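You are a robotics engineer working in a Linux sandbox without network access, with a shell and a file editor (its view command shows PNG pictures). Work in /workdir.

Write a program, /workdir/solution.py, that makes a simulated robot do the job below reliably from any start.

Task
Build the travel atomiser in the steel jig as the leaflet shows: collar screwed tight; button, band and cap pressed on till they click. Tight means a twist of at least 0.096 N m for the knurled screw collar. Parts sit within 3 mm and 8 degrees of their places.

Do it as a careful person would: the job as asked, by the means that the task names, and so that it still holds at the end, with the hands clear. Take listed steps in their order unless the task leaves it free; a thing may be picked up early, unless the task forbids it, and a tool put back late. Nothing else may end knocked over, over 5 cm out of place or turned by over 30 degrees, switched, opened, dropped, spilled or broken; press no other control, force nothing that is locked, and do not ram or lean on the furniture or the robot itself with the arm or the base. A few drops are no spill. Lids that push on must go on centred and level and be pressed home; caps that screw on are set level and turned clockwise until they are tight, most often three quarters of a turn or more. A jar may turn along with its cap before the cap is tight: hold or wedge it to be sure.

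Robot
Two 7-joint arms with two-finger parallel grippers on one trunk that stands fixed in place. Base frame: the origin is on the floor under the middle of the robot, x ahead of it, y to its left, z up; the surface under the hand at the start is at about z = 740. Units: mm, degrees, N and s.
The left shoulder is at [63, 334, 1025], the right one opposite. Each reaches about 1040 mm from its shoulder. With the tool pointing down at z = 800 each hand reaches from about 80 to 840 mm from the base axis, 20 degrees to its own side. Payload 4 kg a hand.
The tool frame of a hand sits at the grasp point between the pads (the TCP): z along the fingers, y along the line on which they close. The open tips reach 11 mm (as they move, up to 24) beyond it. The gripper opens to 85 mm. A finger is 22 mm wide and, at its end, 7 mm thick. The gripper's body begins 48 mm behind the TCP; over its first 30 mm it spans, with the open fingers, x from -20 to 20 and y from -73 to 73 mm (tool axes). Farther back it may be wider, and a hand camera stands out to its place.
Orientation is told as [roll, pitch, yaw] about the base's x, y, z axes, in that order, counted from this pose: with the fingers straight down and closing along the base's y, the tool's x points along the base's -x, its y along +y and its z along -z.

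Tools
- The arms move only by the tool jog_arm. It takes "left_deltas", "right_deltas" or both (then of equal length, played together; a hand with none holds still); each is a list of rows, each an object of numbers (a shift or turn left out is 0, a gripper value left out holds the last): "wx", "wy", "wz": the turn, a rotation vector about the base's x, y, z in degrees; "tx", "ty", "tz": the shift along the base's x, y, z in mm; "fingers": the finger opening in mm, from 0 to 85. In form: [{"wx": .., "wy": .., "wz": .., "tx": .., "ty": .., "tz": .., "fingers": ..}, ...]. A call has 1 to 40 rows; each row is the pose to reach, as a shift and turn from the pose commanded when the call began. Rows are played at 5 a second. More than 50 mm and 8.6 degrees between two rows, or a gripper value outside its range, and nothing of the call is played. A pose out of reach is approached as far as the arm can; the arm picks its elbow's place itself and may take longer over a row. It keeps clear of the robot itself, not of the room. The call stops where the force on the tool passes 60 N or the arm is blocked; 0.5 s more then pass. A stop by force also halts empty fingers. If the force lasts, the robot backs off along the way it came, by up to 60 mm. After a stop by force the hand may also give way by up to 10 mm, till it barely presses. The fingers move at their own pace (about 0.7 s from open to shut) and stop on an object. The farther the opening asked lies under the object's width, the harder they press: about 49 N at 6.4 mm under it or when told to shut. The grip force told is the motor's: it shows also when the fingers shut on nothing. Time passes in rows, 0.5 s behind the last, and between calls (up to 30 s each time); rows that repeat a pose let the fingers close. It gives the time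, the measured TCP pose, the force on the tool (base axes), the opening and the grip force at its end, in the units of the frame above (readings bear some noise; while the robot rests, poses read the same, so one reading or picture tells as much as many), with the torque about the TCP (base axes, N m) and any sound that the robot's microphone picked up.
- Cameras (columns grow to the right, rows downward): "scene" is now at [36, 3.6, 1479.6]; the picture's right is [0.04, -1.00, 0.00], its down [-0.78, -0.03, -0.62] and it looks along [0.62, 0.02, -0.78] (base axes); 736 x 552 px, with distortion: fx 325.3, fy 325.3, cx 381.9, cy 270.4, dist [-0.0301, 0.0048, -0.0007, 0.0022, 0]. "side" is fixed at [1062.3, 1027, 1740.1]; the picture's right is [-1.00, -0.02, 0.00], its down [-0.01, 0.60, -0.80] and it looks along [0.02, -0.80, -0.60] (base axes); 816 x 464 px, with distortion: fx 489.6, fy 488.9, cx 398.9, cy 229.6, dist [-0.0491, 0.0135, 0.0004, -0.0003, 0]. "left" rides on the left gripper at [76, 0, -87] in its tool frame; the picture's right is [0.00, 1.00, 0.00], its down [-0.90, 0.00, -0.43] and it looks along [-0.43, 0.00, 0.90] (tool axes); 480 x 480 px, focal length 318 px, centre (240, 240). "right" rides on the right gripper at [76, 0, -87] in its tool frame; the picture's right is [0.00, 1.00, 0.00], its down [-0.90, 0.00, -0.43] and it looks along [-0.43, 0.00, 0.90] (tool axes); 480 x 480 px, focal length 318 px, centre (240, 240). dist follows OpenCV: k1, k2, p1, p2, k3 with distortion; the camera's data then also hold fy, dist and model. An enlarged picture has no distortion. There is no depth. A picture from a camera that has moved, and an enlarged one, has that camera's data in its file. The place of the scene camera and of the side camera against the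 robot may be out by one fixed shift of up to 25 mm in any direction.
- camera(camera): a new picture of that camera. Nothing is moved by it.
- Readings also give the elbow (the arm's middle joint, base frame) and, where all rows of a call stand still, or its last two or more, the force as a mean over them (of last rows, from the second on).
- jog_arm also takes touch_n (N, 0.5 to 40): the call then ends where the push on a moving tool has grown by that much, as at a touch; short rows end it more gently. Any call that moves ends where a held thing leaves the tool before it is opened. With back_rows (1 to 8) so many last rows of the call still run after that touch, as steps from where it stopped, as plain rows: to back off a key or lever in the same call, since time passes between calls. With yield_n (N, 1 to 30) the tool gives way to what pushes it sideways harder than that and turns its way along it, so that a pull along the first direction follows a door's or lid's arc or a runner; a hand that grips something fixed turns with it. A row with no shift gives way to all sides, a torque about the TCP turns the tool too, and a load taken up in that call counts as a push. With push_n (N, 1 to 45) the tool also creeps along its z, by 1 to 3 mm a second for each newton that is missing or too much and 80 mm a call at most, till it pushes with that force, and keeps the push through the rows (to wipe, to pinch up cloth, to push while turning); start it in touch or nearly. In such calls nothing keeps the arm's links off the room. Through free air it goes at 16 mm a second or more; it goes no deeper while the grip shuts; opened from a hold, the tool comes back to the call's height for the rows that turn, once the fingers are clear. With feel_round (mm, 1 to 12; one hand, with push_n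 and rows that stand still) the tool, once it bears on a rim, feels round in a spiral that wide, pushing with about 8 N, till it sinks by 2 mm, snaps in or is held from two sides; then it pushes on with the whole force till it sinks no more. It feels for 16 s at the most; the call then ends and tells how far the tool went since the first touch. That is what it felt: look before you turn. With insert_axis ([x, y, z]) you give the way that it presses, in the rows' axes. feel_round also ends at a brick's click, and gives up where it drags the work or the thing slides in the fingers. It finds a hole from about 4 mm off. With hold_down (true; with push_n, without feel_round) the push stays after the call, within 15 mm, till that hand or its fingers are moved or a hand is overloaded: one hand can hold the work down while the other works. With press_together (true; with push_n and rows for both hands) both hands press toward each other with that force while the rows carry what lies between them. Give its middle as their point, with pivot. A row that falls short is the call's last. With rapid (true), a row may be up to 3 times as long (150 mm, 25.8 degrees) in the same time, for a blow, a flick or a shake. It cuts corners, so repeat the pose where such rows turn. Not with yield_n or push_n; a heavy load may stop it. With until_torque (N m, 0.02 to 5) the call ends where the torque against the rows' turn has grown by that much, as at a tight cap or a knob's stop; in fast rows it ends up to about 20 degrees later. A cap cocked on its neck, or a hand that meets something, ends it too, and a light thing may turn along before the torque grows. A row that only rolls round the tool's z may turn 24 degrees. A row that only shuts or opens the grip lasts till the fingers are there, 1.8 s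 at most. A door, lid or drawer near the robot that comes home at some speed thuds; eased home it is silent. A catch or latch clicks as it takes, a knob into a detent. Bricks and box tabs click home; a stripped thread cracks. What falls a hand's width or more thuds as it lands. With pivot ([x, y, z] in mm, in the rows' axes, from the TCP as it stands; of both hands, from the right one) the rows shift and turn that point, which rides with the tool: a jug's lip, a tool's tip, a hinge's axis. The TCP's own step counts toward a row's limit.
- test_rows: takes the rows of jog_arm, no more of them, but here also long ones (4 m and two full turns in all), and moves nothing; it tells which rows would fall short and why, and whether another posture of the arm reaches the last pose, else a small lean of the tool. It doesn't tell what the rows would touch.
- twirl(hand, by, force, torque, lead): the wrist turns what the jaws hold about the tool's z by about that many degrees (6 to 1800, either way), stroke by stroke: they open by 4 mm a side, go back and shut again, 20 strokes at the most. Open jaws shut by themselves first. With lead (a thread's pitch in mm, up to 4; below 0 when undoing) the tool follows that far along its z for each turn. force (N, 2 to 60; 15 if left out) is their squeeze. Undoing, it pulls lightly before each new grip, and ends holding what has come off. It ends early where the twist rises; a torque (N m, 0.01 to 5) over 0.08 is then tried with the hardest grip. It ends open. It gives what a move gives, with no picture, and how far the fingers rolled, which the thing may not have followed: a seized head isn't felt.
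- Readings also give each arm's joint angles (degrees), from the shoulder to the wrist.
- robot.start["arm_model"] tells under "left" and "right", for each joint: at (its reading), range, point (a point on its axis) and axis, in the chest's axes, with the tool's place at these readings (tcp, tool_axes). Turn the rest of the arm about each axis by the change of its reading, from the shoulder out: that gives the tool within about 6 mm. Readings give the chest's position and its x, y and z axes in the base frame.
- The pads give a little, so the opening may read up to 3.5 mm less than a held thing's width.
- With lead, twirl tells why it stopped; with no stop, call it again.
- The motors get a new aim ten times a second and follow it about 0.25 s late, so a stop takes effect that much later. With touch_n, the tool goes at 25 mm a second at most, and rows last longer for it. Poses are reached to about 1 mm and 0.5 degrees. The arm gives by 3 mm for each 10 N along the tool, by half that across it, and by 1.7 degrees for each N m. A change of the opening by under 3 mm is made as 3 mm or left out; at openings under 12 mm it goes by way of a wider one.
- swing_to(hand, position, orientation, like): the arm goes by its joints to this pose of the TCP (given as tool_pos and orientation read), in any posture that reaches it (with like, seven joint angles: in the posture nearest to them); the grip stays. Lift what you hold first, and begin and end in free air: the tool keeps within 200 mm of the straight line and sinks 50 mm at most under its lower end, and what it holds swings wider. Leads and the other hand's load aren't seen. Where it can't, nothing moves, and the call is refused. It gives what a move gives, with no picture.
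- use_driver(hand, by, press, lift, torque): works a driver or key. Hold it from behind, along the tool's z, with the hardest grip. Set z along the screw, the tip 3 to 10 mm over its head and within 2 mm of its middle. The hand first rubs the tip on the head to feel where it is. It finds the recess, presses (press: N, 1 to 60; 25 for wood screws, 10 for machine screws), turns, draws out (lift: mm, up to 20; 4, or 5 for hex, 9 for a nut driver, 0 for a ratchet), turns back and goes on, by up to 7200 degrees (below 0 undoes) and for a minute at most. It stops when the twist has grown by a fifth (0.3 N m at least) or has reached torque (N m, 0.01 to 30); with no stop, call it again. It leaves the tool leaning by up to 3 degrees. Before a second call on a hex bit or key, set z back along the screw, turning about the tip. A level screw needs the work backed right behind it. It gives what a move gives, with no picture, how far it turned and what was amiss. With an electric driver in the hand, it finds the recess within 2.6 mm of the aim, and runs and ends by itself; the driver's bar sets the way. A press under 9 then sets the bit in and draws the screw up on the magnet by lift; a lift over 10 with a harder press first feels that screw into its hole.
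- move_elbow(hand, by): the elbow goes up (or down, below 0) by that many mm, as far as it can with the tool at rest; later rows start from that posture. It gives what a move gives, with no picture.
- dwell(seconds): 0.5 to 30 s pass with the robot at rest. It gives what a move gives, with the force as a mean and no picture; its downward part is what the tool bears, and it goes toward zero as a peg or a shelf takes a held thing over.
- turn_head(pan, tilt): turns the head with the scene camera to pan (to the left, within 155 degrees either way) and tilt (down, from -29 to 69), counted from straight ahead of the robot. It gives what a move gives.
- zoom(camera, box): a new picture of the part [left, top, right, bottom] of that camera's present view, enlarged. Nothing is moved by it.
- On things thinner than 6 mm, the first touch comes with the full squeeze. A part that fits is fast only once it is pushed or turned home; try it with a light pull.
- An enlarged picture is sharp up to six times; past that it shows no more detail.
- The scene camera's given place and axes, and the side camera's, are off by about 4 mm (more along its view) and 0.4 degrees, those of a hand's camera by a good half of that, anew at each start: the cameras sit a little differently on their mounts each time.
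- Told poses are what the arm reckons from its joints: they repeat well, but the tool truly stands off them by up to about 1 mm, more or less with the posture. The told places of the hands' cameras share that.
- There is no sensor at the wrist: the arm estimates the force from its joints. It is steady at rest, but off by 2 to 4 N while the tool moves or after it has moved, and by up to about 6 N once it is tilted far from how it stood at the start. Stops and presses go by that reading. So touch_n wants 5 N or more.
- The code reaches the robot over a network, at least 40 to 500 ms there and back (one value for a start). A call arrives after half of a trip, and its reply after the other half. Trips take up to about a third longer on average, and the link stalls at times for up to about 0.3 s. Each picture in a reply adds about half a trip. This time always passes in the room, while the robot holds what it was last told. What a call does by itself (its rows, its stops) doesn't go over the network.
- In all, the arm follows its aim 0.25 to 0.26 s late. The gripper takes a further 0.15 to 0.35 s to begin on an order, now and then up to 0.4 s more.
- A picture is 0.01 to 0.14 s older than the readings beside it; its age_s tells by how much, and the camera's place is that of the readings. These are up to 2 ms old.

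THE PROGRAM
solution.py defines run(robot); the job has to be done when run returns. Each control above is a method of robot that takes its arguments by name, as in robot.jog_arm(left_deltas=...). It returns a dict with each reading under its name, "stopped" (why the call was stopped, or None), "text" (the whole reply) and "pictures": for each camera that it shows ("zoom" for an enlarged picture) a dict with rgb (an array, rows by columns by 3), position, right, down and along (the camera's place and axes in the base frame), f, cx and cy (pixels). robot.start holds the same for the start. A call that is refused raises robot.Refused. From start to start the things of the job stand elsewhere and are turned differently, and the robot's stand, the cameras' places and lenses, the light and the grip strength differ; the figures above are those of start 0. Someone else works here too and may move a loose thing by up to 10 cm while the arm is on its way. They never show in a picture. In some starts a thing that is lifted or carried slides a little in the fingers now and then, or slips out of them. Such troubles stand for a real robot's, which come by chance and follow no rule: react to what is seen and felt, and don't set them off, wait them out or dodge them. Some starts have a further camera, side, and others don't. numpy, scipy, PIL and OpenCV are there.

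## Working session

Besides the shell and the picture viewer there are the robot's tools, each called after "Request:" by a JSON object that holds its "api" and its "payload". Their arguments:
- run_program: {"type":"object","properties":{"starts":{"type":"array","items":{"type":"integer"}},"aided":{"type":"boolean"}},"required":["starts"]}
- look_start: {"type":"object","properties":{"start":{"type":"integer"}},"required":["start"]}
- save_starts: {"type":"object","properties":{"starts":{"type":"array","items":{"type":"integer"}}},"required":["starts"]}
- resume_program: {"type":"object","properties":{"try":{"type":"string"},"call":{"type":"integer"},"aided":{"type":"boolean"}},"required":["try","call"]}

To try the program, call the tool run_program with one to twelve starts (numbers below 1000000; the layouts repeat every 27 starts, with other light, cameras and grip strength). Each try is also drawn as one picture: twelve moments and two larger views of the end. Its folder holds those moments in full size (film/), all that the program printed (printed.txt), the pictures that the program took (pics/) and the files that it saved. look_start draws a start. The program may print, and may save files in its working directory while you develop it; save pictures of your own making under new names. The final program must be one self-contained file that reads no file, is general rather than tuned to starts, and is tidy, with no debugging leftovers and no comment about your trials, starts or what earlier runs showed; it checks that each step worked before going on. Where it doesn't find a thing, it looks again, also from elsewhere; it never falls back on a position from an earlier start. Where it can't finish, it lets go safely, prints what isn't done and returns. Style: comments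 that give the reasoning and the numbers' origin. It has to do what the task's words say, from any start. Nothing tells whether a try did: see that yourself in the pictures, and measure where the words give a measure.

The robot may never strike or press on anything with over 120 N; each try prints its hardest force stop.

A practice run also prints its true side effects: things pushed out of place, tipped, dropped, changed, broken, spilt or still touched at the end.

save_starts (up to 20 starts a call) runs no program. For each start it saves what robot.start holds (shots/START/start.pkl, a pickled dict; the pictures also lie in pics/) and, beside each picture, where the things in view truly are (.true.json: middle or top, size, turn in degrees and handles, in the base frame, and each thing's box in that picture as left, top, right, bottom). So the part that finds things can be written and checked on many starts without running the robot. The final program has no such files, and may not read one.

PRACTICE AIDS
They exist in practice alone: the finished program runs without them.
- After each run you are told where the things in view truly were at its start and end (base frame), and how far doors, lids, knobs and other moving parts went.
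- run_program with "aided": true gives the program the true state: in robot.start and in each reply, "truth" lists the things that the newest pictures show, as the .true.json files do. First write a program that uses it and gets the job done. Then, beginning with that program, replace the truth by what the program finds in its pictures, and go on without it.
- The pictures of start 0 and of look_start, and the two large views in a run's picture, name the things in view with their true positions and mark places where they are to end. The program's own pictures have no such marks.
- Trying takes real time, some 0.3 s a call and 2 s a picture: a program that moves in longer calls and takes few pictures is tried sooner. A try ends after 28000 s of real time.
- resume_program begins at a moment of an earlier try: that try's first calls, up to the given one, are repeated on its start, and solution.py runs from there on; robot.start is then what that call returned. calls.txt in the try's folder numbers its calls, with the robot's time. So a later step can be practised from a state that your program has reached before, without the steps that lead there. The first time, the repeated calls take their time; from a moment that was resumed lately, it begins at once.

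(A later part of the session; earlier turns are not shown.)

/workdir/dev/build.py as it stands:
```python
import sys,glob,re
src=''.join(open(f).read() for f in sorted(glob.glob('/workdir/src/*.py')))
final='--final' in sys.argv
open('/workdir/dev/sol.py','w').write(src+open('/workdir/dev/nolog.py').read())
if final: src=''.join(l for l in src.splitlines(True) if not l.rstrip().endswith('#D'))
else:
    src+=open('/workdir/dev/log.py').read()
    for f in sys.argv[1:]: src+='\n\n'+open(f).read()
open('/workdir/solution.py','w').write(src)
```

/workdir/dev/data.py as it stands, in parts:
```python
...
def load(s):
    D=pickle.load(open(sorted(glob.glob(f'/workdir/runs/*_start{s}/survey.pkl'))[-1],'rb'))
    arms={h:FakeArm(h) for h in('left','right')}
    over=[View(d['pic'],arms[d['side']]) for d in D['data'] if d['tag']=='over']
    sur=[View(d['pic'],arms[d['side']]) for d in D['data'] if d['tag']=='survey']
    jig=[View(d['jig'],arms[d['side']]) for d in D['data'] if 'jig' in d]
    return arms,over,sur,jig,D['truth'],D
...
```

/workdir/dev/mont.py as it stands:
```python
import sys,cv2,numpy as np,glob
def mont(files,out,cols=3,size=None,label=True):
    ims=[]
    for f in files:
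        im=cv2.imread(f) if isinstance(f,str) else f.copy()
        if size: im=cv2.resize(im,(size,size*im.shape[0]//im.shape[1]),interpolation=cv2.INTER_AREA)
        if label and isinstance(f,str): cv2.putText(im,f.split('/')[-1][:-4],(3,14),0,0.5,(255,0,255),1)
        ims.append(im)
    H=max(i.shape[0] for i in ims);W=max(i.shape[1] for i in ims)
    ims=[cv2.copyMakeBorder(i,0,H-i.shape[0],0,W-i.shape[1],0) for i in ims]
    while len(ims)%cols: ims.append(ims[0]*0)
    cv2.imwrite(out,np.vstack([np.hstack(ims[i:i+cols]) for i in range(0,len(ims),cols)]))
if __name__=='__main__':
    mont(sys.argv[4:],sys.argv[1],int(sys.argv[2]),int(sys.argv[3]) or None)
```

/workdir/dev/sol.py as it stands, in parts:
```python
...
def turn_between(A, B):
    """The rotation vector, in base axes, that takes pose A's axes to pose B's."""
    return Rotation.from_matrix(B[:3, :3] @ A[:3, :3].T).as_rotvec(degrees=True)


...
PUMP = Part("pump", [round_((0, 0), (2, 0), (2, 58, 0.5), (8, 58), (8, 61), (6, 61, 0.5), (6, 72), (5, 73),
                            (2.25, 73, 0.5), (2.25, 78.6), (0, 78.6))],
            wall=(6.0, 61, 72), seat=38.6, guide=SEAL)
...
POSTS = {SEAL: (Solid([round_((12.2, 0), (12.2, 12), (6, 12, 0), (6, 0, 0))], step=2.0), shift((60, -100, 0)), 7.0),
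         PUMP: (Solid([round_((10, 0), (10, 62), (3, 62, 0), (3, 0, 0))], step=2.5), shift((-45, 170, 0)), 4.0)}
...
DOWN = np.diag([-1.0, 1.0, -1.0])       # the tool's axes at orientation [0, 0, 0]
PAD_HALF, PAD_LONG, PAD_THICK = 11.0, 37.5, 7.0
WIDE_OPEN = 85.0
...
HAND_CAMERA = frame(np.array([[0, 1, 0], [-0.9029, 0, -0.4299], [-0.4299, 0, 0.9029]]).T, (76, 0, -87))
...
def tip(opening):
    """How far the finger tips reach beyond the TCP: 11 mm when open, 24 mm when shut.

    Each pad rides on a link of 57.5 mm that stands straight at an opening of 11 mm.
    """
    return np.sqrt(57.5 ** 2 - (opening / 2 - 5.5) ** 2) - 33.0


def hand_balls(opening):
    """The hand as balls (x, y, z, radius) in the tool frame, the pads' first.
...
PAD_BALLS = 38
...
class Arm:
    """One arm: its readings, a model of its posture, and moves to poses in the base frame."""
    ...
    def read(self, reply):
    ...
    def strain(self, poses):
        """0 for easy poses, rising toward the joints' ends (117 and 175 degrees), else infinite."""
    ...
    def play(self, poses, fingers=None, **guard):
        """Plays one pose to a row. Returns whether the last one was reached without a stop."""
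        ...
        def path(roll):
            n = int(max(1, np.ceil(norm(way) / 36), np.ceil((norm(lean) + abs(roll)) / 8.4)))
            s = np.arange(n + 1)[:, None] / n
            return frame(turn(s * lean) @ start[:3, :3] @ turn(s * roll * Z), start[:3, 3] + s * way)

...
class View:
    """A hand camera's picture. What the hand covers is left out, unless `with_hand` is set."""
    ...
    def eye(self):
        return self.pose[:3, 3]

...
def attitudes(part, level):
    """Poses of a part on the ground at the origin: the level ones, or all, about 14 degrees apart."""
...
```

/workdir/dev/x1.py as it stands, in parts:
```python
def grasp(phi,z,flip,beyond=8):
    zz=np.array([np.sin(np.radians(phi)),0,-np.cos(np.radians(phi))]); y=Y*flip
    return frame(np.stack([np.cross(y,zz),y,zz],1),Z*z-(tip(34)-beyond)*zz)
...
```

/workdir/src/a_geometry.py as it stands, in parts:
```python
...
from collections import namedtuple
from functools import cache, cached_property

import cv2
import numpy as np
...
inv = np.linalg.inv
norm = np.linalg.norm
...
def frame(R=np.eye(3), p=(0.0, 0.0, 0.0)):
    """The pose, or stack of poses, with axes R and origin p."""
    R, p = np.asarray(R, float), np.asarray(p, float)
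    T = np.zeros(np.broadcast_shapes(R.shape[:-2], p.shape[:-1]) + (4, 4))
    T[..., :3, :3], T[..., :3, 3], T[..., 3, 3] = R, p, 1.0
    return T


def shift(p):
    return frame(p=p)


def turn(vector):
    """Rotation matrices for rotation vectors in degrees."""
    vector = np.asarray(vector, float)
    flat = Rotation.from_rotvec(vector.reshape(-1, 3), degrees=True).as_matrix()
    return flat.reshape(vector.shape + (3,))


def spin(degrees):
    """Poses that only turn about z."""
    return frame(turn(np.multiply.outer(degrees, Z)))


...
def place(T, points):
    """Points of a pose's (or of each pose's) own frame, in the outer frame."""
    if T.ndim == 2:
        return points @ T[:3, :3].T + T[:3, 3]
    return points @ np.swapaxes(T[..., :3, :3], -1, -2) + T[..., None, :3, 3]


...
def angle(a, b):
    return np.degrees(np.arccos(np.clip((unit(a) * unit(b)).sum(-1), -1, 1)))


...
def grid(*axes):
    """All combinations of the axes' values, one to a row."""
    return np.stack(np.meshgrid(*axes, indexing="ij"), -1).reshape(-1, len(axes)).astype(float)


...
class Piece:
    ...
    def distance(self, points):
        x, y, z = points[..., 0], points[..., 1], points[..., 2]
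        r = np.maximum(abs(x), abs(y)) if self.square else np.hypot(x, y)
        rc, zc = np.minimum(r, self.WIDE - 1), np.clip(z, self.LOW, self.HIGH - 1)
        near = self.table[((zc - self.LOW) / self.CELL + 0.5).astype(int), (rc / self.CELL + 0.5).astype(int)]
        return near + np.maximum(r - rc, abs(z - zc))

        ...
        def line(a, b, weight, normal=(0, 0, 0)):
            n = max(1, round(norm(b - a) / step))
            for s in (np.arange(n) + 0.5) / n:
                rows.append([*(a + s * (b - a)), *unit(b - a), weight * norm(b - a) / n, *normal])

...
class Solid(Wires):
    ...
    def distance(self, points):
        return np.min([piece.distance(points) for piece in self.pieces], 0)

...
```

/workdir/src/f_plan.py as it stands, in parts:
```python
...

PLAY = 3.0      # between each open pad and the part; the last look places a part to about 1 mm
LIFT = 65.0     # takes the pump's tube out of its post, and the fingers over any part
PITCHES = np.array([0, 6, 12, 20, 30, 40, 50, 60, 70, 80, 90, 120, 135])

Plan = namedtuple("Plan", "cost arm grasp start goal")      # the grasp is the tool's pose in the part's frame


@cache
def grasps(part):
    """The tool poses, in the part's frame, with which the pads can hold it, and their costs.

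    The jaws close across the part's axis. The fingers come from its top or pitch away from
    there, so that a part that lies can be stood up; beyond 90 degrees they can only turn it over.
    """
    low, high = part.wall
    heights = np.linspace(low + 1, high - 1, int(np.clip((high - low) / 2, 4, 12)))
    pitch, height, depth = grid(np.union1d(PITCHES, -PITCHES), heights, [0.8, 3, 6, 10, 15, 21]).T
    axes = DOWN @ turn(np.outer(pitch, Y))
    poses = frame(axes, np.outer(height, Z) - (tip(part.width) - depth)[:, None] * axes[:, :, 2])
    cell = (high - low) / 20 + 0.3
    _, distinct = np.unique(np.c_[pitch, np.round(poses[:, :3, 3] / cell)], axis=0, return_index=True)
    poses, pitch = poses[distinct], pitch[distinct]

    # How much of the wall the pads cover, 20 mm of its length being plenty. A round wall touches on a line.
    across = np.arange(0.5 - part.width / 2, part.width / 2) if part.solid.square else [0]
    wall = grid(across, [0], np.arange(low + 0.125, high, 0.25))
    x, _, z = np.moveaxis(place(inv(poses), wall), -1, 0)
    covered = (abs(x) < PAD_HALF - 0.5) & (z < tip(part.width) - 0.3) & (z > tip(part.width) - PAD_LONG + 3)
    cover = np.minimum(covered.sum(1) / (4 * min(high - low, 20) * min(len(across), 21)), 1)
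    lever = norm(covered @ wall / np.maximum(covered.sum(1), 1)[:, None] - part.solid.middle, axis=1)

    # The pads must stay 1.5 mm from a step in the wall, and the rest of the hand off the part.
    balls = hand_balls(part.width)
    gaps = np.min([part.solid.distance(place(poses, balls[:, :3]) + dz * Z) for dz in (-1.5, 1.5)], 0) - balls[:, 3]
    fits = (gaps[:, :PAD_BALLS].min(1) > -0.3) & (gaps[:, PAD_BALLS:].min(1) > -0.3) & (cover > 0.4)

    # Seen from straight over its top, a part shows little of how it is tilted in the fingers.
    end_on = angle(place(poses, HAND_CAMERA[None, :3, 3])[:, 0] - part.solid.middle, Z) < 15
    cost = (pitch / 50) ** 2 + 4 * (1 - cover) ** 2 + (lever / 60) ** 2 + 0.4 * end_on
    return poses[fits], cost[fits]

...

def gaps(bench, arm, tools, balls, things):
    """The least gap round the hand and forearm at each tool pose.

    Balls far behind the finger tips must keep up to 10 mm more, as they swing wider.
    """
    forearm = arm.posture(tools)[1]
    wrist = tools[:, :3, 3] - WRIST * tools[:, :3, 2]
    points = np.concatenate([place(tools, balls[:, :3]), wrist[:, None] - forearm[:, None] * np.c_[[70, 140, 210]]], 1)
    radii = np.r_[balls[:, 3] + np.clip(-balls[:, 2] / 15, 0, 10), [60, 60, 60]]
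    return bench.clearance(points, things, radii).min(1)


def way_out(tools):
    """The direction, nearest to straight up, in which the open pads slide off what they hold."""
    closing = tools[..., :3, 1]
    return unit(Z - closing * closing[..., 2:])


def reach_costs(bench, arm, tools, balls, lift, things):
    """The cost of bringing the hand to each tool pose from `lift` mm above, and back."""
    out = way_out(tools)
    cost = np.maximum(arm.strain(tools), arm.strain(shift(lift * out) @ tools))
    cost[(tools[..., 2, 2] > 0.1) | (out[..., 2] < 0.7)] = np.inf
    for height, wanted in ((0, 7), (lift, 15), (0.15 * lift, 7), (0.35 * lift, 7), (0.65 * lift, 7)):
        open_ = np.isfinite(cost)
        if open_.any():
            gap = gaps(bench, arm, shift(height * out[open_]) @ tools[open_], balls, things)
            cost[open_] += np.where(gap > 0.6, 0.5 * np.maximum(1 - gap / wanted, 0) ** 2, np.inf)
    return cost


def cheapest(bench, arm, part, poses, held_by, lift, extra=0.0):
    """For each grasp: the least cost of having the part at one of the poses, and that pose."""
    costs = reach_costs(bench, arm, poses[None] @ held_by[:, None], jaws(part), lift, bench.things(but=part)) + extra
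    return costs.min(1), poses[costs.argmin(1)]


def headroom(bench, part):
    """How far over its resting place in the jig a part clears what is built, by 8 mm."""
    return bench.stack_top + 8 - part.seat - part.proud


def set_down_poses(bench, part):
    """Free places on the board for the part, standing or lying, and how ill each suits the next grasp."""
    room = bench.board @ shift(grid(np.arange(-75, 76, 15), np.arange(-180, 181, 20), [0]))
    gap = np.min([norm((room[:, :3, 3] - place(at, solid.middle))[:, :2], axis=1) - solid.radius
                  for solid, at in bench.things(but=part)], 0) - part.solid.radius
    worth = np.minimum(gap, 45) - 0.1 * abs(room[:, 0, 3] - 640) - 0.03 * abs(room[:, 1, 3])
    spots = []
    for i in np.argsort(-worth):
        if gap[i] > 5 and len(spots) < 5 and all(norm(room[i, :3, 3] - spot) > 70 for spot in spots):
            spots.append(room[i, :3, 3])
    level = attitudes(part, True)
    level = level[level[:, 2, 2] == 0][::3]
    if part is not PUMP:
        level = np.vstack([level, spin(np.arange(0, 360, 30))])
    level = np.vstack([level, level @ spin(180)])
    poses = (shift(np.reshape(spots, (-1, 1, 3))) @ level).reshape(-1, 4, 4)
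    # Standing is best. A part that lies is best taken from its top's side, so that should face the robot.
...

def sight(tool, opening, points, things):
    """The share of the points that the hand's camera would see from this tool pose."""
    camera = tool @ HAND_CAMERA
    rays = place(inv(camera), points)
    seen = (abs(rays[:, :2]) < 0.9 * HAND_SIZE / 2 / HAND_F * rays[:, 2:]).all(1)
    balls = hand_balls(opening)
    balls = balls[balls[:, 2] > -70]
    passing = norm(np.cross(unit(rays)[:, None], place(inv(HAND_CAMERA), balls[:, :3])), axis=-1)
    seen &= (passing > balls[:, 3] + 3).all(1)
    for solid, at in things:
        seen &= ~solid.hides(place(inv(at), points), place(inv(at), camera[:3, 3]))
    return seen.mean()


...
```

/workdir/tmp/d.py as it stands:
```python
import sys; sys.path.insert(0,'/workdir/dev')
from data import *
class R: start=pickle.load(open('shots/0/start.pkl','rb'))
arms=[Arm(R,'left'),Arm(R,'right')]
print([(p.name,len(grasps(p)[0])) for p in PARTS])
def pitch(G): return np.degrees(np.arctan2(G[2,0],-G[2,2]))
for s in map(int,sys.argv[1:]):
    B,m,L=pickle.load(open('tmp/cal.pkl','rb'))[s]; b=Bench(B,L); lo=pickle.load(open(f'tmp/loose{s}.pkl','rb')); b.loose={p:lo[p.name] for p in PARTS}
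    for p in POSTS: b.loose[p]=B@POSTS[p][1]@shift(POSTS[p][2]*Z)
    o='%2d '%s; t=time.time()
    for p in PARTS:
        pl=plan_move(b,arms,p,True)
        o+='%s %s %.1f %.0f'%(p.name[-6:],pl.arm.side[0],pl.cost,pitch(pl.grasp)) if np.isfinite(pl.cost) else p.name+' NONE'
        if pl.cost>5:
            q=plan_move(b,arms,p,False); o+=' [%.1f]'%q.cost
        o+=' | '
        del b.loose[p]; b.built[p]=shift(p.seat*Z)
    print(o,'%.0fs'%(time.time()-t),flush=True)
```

View /workdir/tmp/o.png

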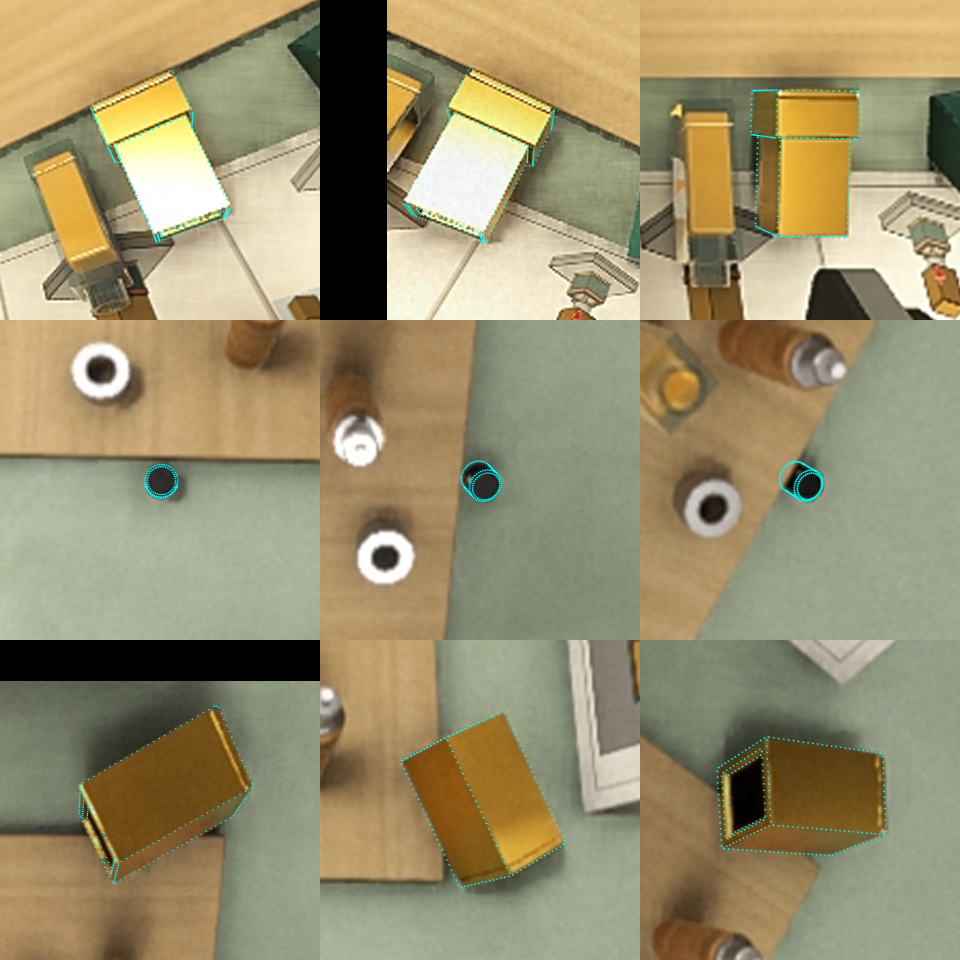

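```bash
cd /workdir; export OMP_NUM_THREADS=1 OPENBLAS_NUM_THREADS=1; python - <<'E'
s=open('src/f_plan.py').read()
a=s.index('PLAY = 3.0'); b=s.index('def gaps(')
s=s[:a]+'''PLAY = 3.0      # between each open pad and the part; the last look places a part to about 1 mm
PITCHES = np.array([0, 4, 8, 12, 16, 22, 30, 40, 50, 60, 70, 80, 90, 120, 135])

# A grasp is the tool's pose in the part's frame; the start and the goal are the part's poses.
Plan = namedtuple("Plan", "cost arm width grasp start goal", defaults=[None] * 5)


@cache
def side_grasps(part):
    """The grasps of a part by its wall, the cheapest first: the jaws' width, the grasps, their costs.

    The jaws close across the part's axis. The fingers come from its top or pitch away from
    there, so that a part that lies can be stood up; beyond 90 degrees they can only turn it over.
    """
    low, high = part.wall
    heights = np.linspace(low + 1, high - 1, int(np.clip((high - low) / 2, 4, 12)))
    aside, pitch, height, depth = grid([0, -3.5, 3.5, -7, 7], np.union1d(PITCHES, -PITCHES), heights,
                                       [0.8, 3, 6, 10, 15, 21]).T
    axes = DOWN @ turn(np.outer(pitch, Y))
    poses = frame(axes, np.outer(aside, X) + np.outer(height, Z) - (tip(part.width) - depth)[:, None] * axes[:, :, 2])
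    cell = (high - low) / 20 + 0.5
    _, distinct = np.unique(np.c_[pitch, np.round(poses[:, :3, 3] / cell)], axis=0, return_index=True)
    poses, pitch, aside = poses[distinct], pitch[distinct], aside[distinct]

    # How much of the wall the pads cover, 20 mm of its length being plenty. A round wall touches on a line.
    across = np.arange(1 - part.width / 2, part.width / 2, 2) if part.solid.square else [0]
    wall = grid(across, [0], np.arange(low + 0.25, high, 0.5))
    x, _, z = np.moveaxis(place(inv(poses), wall), -1, 0)
    covered = (abs(x) < PAD_HALF - 1) & (z < tip(part.width) - 0.3) & (z > tip(part.width) - PAD_LONG + 3)
    cover = np.minimum(covered.sum(1) / (2 * min(high - low, 20) * min(len(across), 10)), 1)
    lever = norm(covered @ wall / np.maximum(covered.sum(1), 1)[:, None] - part.solid.middle, axis=1)

    # The pads must stay 1.5 mm from a step in the wall, and the rest of the hand off the part.
    balls = hand_balls(part.width)
    gap = np.min([part.solid.distance(place(poses, balls[:, :3]) + dz * Z) for dz in (-1.5, 1.5)], 0) - balls[:, 3]

    # Seen from straight over its top, a part shows little of how it is tilted in the fingers.
    end_on = angle(place(poses, HAND_CAMERA[None, :3, 3])[:, 0] - part.solid.middle, Z) < 15
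    cost = (pitch / 50) ** 2 + 4 * (1 - cover) ** 2 + (lever / 60) ** 2 + (aside / 7) ** 2 + 0.4 * end_on
    order = [i for i in np.argsort(cost) if gap[i].min() > -0.3 and cover[i] > 0.4]
    return part.width, poses[order], cost[order]


def end_grasps(part):
    """Grasps of a part by its two ends, which can only serve to lay it down elsewhere."""
    length = part.solid.top
    roll, flip, depth = grid(np.arange(0, 90, 15) if part.solid.square else [0], [-90, 90], [0.7, 1.3]).T
    axes = turn(np.outer(roll, Z)) @ turn(np.outer(flip, X))
    poses = frame(axes, part.solid.middle - (tip(length) - depth * part.solid.half)[:, None] * axes[:, :, 2])
    return length, poses, np.full(len(poses), 4.0)


def lift_for(part):
    """A lift that takes the fingers clear over the part, or the part out of its post."""
    return float(np.clip(part.solid.top + 20, 30, 65))


'''+s[b:]
a=s.index('def reach_costs('); b=s.index('def sight(')
s=s[:a]+'''def reach_costs(bench, arm, tools, balls, lift, things):
    """The cost of bringing the hand to each tool pose from `lift` mm above, and back."""
    out = way_out(tools)
    cost = np.maximum(arm.strain(tools), arm.strain(shift(lift * out) @ tools))
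    cost[(tools[..., 2, 2] > 0.1) | (out[..., 2] < 0.7)] = np.inf
    for height, wanted in ((0, 7), (lift, 15), (0.15 * lift, 7), (0.35 * lift, 7), (0.65 * lift, 7)):
        open_ = np.isfinite(cost)
        if open_.any():
            gap = gaps(bench, arm, shift(height * out[open_]) @ tools[open_], balls, things)
            cost[open_] += np.where(gap > 0.6, 0.5 * np.maximum(1 - gap / wanted, 0) ** 2, np.inf)
    return cost


def headroom(bench, part):
    """How far over its resting place in the jig a part clears what is built, by 8 mm."""
    return bench.stack_top + 8 - part.seat - part.proud


def set_down_poses(bench, part):
    """Free places on the board for the part, standing or lying, and how ill each suits the next grasp."""
    room = bench.board @ shift(grid(np.arange(-75, 76, 15), np.arange(-180, 181, 20), [0]))
    gap = np.min([norm((room[:, :3, 3] - place(at, solid.middle))[:, :2], axis=1) - solid.radius
                  for solid, at in bench.things(but=part)], 0) - part.solid.radius
    worth = np.minimum(gap, 45) - 0.1 * abs(room[:, 0, 3] - 640) - 0.03 * abs(room[:, 1, 3])
    spots = []
    for i in np.argsort(-worth):
        if gap[i] > 5 and len(spots) < 4 and all(norm(room[i, :3, 3] - spot) > 70 for spot in spots):
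            spots.append(room[i, :3, 3])
    level = attitudes(part, True)
    level = (level[level[:, 2, 2] == 0][::3, None] @ spin([0, 90, 180, 270])).reshape(-1, 4, 4)
    if part is not PUMP:
        level = np.vstack([level, spin(np.arange(0, 360, 15))])
    poses = (shift(np.reshape(spots, (-1, 1, 3))) @ level).reshape(-1, 4, 4)
    # Standing is best. A part that lies is best taken from its top's side, so that should face the robot.
    return poses, np.where(poses[:, 2, 2] > 0.5, 0, 3 + 1.5 * poses[:, 0, 2])


def plan_move(bench, arms, part, into_jig):
    """The best way to take a part from where it lies, into the jig or else to a free place."""
    starts, things, kinds = bench.loose[part] @ part.twins, bench.things(but=part), [side_grasps(part)]
    if into_jig:
        goals, extra = bench.jig @ shift((part.seat + part.proud) * Z) @ part.spins, 0.0
        lift = max(headroom(bench, part) + 10, lift_for(part))
    else:
        (goals, extra), lift = set_down_poses(bench, part), lift_for(part)
        if part.solid.top + 2 * PLAY < WIDE_OPEN and part not in POSTS:
            kinds.append(end_grasps(part))
    best = Plan(np.inf)
    for width, grasps, costs in kinds if len(goals) else []:
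        # The hand at both ends of its stroke: shut on the part, and round it with play.
        balls = np.vstack([hand_balls(width - part.squeeze / 2)[:PAD_BALLS], hand_balls(width + 2 * PLAY)])
        for batch, arm in product(np.array_split(np.arange(len(costs)), len(costs) // 50 + 1), arms):
            if costs[batch[0]] < best.cost:
                taking = costs[batch, None] + reach_costs(bench, arm, starts @ grasps[batch, None], balls, lift_for(part), things)
                for i in np.argsort(taking.min(1))[:None if into_jig else 4]:
                    if taking[i].min() < best.cost:
                        total = taking[i].min() + extra + reach_costs(bench, arm, goals @ grasps[batch[i]], balls, lift, things)
                        if total.min() < best.cost:
                            best = Plan(total.min(), arm, width, grasps[batch[i]], starts[taking[i].argmin()], goals[total.argmin()])
    return best


'''+s[b:]
open('src/f_plan.py','w').write(s)
s=open('src/a_geometry.py').read()
s=s.replace("from functools import cache, cached_property\n","from functools import cache, cached_property\nfrom itertools import product\n")
open('src/a_geometry.py','w').write(s)
s=open('tmp/d.py').read().replace("len(grasps(p)[0])","len(side_grasps(p)[1])").replace("o+=' [%.1f]'%q.cost","o+=' [%.1f w%s]'%(q.cost,q.width)")
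open('tmp/d.py','w').write(s)
E
python dev/build.py --final; (python tmp/d.py 0 1 2 3 7 8 > tmp/d1.txt &  python tmp/d.py 11 12 15 18 24; wait; cat tmp/d1.txt)
```

```text
[('case', 2617), ('vial', 2957), ('neck seal', 2925), ('pump', 380), ('collar', 4661), ('button', 3860), ('sleeve', 5265), ('band', 3053), ('cap', 3336)]
11 case NONE [4.3 w29.5] | vial l 2.9 4 | k seal l 3.4 12 | pump l 0.7 12 | collar l 0.9 12 | button l 1.2 12 | sleeve r 0.9 -30 | band r 2.4 -30 | cap r 1.6 -60 |  16s
12 case r 0.1 12 | vial NONE [3.4 w23.2] | k seal r 1.8 8 | pump r 0.8 16 | collar r 0.8 12 | button r 1.3 16 | sleeve l 0.9 -30 | band r 0.9 12 | cap r 1.0 -30 |  13s
15 case l 0.1 8 | vial l 3.0 4 | k seal l 3.4 12 | pump l 0.7 12 | collar l 0.9 12 | button l 3.3 -80 | sleeve l 1.2 -30 | band r 2.3 -30 | cap r 1.7 -60 |  12s
18 case l 0.7 -40 | vial r 1.6 0 | k seal l 1.1 0 | pump r 0.5 0 | collar r 0.7 0 | button r 1.1 -8 | sleeve r 0.9 -30 | band l 1.0 0 | cap NONE [6.5 w62.6] |  13s
24 case l 0.0 0 | vial NONE [5.0 w23.2] | k seal l 1.1 0 | pump r 0.5 0 | collar l 0.7 0 | button r 1.4 -12 | sleeve l 0.9 -30 | band l 1.1 0 | cap l 4.9 -90 |  13s
[('case', 2617), ('vial', 2957), ('neck seal', 2925), ('pump', 380), ('collar', 4661), ('button', 3860), ('sleeve', 5265), ('band', 3053), ('cap', 3336)]
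 0 case l 0.0 0 | vial l 1.6 4 | k seal l 1.7 8 | pump l 0.5 4 | collar l 0.8 4 | button l 0.5 4 | sleeve l 0.9 -30 | band r 1.7 -16 | cap l 1.7 -60 |  12s
 1 case r 0.1 8 | vial r 2.1 4 | k seal r 1.4 4 | pump l 0.7 12 | collar l 0.8 8 | button l 0.5 8 | sleeve l 0.9 -30 | band r 1.1 8 | cap l 3.6 80 |  15s
 2 case r 0.1 8 | vial r 2.2 4 | k seal r 1.5 4 | pump l 0.7 12 | collar l 1.5 -40 | button l 0.9 8 | sleeve l 0.9 -30 | band r 1.8 4 | cap l 2.8 80 |  11s
 3 case r 0.0 0 | vial r 1.6 4 | k seal r 1.1 0 | pump r 0.5 4 | collar r 0.8 8 | button r 0.4 4 | sleeve r 0.9 -30 | band r 0.9 -4 | cap l 1.5 -60 |  12s
 7 case l 4.8 70 | vial NONE [0.9 w23.2] | k seal r 1.8 8 | pump l 0.6 8 | collar l 0.7 4 | button l 0.6 4 | sleeve l 2.6 -60 | band l 1.1 12 | cap r 3.2 80 |  11s
 8 case l 0.0 0 | vial l 2.8 4 | k seal l 1.1 0 | pump r 0.5 0 | collar r 0.7 0 | button r 0.8 8 | sleeve l 0.9 -30 | band r 1.0 0 | cap l 1.1 -40 |  12s
```

```bash
cd /workdir; python dev/mont.py tmp/o.png 4 400 $(for i in 1 3 6 8 11 12 14 18 20 23 25 26; do echo shots/$i/pics/000_scene.png; done)
```

```text
(no output)
```

View /workdir/tmp/o.png

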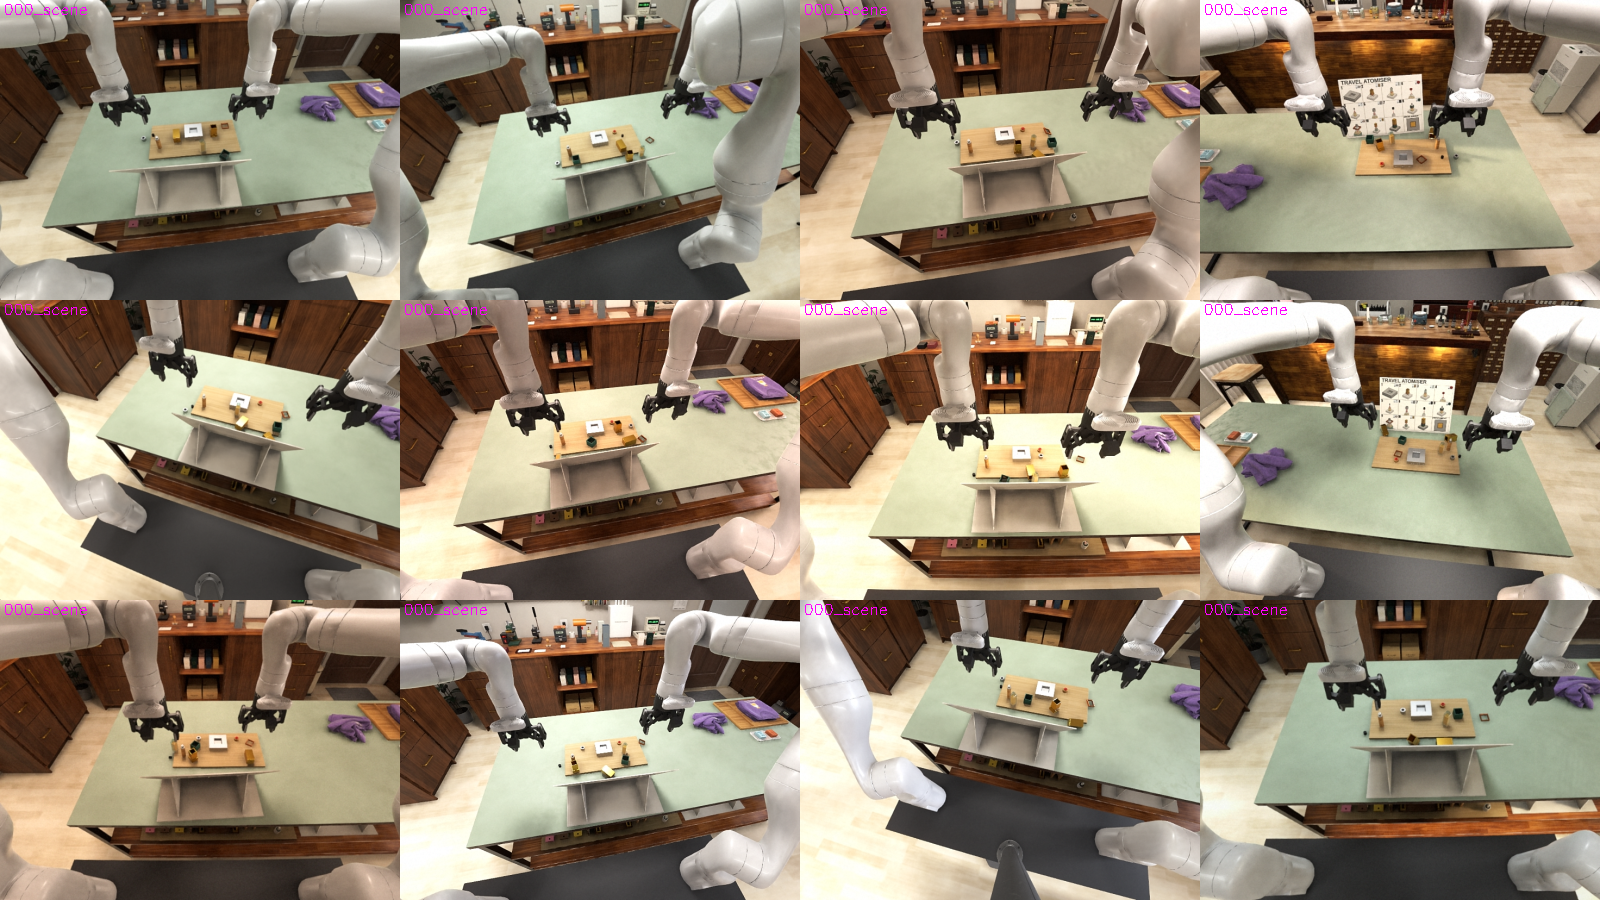

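```bash
cd /workdir; export OMP_NUM_THREADS=1 OPENBLAS_NUM_THREADS=1; python - <<'E'
import pickle,numpy as np,sys
sys.path.insert(0,'dev')
from sol import *
for s in (0,1,5,9,17):
    st=pickle.load(open(f'shots/{s}/start.pkl','rb'))
    class R: start=st
    a=Arm(R,'left'); p=st['pictures']['left']; v=View(p,a)
    print(s,p['f'],p['cx'],p['rgb'].shape,(inv(a.pose)@v.tool)[:3,3].round(2),turn_between(a.pose,v.tool).round(2),a.shoulder)
print(st.keys()); print(st['text'][:1500])
E
grep -rh "heard" runs/*/printed.txt | sort | uniq -c | head; grep -rh "stopped" runs/*/printed.txt | cut -c1-200| sort | uniq -c | sort -rn | head -12; head -5 runs/021_start8/calls.txt | cut -c1-200
```

```text
0 318.2 240.0 (480, 480, 3) [-0.41  0.84 -0.03] [0.07 0.06 0.02] [  60.1  330.  1024.8]
1 318.2 240.0 (480, 480, 3) [-0.64 -0.68  0.17] [ 0.05 -0.09  0.03] [  60.   329.8 1024.8]
5 318.2 240.0 (480, 480, 3) [-0.96  0.05 -0.06] [ 0.05 -0.04 -0.02] [  60.   330.  1024.6]
9 318.2 240.0 (480, 480, 3) [-0.91  0.17 -0.2 ] [-0.02 -0.08 -0.08] [  60.1  330.  1024.7]
17 318.2 240.0 (480, 480, 3) [ 0.49 -0.13 -0.12] [-0.02 -0.04 -0.02] [  59.8  330.  1024.8]
dict_keys(['stopped', 'text', 't', 'left_tool_pos', 'left_orientation', 'left_contact_force', 'left_torque', 'left_grip_width', 'left_gripper_force', 'left_joint angles', 'left_elbow', 'right_tool_pos', 'right_orientation', 'right_contact_force', 'right_torque', 'right_grip_width', 'right_gripper_force', 'right_joint angles', 'right_elbow', 'chest position', 'chest axes', 'head pan, tilt', 'pictures', 'arm_model'])
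t: 0.0
left_tool_pos: [449.8, 96.1, 1051.3]
left_orientation: [0.0, 0.1, 0.1]
left_contact_force: [0.0, 0.0, 0.0]
left_torque: [0.0, 0.0, 0.0]
left_grip_width: 85.2
left_gripper_force: 0.1
left_joint angles: [15.5, 22.1, -23.1, 79.8, 8.6, 79.9, 141.4]
left_elbow: [211.9, 294.0, 1415.9]
right_tool_pos: [428.0, -335.4, 1084.0]
right_orientation: [-0.2, 0.0, 0.1]
right_contact_force: [0.0, 0.0, 0.0]
right_torque: [0.0, 0.0, 0.0]
right_grip_width: 85.2
right_gripper_force: 0.2
right_joint angles: [120.2, -38.4, 77.5, 92.5, 37.7, 95.8, 138.4]
right_elbow: [198.1, -546.0, 1358.0]
chest position: [-0.2, 0.0, 1024.8]
chest axes: [[1.0, 0.0004, 0.0], [-0.0004, 1.0, 0.0], [0.0, 0.0, 1.0]]
head pan, tilt: [-14.9, 49.4]
      3       > ['heard: snap']
      4       > ["stopped in row 5 (right hand): the force on the tool changed by as much as was asked; the commanded pose now lies on the row's lin"]
      2       [stopped in row 4 (left hand): the force on the tool changed by as much as was asked; the commanded pose now lies on the row's line, as far along as the tool got] ["stopped in row 4 (left hand):
      1 {'stopped': None, 'text': 'left hand would fall short: row 1, 2 (row 1: joint 4, 6 at its end (1 is at the shoulder); short by 124.0 mm and 0.0 degrees; no clear posture reaches the last pose from her
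      1 dict_keys(['stopped', 'text', 'taken', 'truth', 'pictures']) taken dict_keys(['left'])
      1 dict_keys(['stopped', 'text', 't', 'left_tool_pos', 'left_orientation', 'left_contact_force', 'left_torque', 'left_grip_width', 'left_gripper_force', 'left_joint angles', 'left_elbow', 'right_tool_pos
      1 dict_keys(['stopped', 'text', '4.29 times; it has an f, cx and cy of its own', 'truth', 'pictures']) 4.29 times; it has an f, cx and cy of its own
      1 ['stopped', 'text', 't', 'left_tool_pos', 'left_orientation', 'left_contact_force', 'left_torque', 'left_grip_width', 'left_gripper_force', 'left_joint angles', 'left_elbow', 'right_tool_pos', 'right_
      1 ['fingers rolled: 347.0', 'strokes: 4', 'stopped: the twist at the wrist rose to the torque asked for'] 223.7
      1 ['fingers rolled: 2.0', 'strokes: 2', 'stopped: the twist at the wrist rose to the torque asked for'] 236.0
      1       [stopped in row 8 (left hand): the held thing left the tool; the commanded pose is now the measured one] ['stopped in row 8 (left hand): the held thing left the tool; the commanded pose is now t
      1       > ['stopped in row 4 (right hand): the held thing left the tool; the commanded pose is now the measured one']
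      1       > ['fingers rolled: 347.0', 'strokes: 4', 'stopped: the twist at the wrist rose to the torque asked for']
1 2.3 s jog_arm
2 3.2 s jog_arm
3 7.1 s jog_arm
4 8.8 s jog_arm
5 10.3 s jog_arm
```

```bash
cd /workdir; export OMP_NUM_THREADS=1 OPENBLAS_NUM_THREADS=1; ls src; python - <<'E'
import sys; sys.path.insert(0,'dev')
from data import *
for s in (0,1):
    arms,over,sur,jig,truth,D=load(s)
    print(D.keys(),D['data'][0].keys())
    for d in D['data']:
        v=View(d['pic'],arms[d['side']])
        k=[k for k in d if isinstance(d[k],np.ndarray) and d[k].shape==(4,4)]
        for kk in k: print(s,d['side'],kk,(inv(d[kk])@v.tool)[:3,3],turn_between(np.eye(4),inv(d[kk])@v.tool))
    st=pickle.load(open(f'shots/{s}/start.pkl','rb'))
    class R: start=st
    for h in('left','right'):
        a=Arm(R,h); v=View(st['pictures'][h],a); print('start',h,(inv(a.pose)@v.tool)[:3,3],turn_between(np.eye(4),inv(a.pose)@v.tool))
E
```

```text
a_geometry.py
b_things.py
c_arm.py
d_views.py
e_bench.py
f_plan.py
dict_keys(['data', 'truth']) dict_keys(['side', 'tag', 'pic', 'tiles', 'width', 'jig'])
start left [-0.41  0.84 -0.03] [-0.07  0.06 -0.02]
start right [-0.47  0.4   0.61] [-0.05  0.09 -0.02]
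dict_keys(['data', 'truth']) dict_keys(['side', 'tag', 'pic', 'tiles', 'width', 'jig'])
start left [-0.64 -0.68  0.17] [-0.05 -0.09 -0.03]
start right [-0.16 -0.2   0.34] [-0.04 -0.04 -0.03]
```

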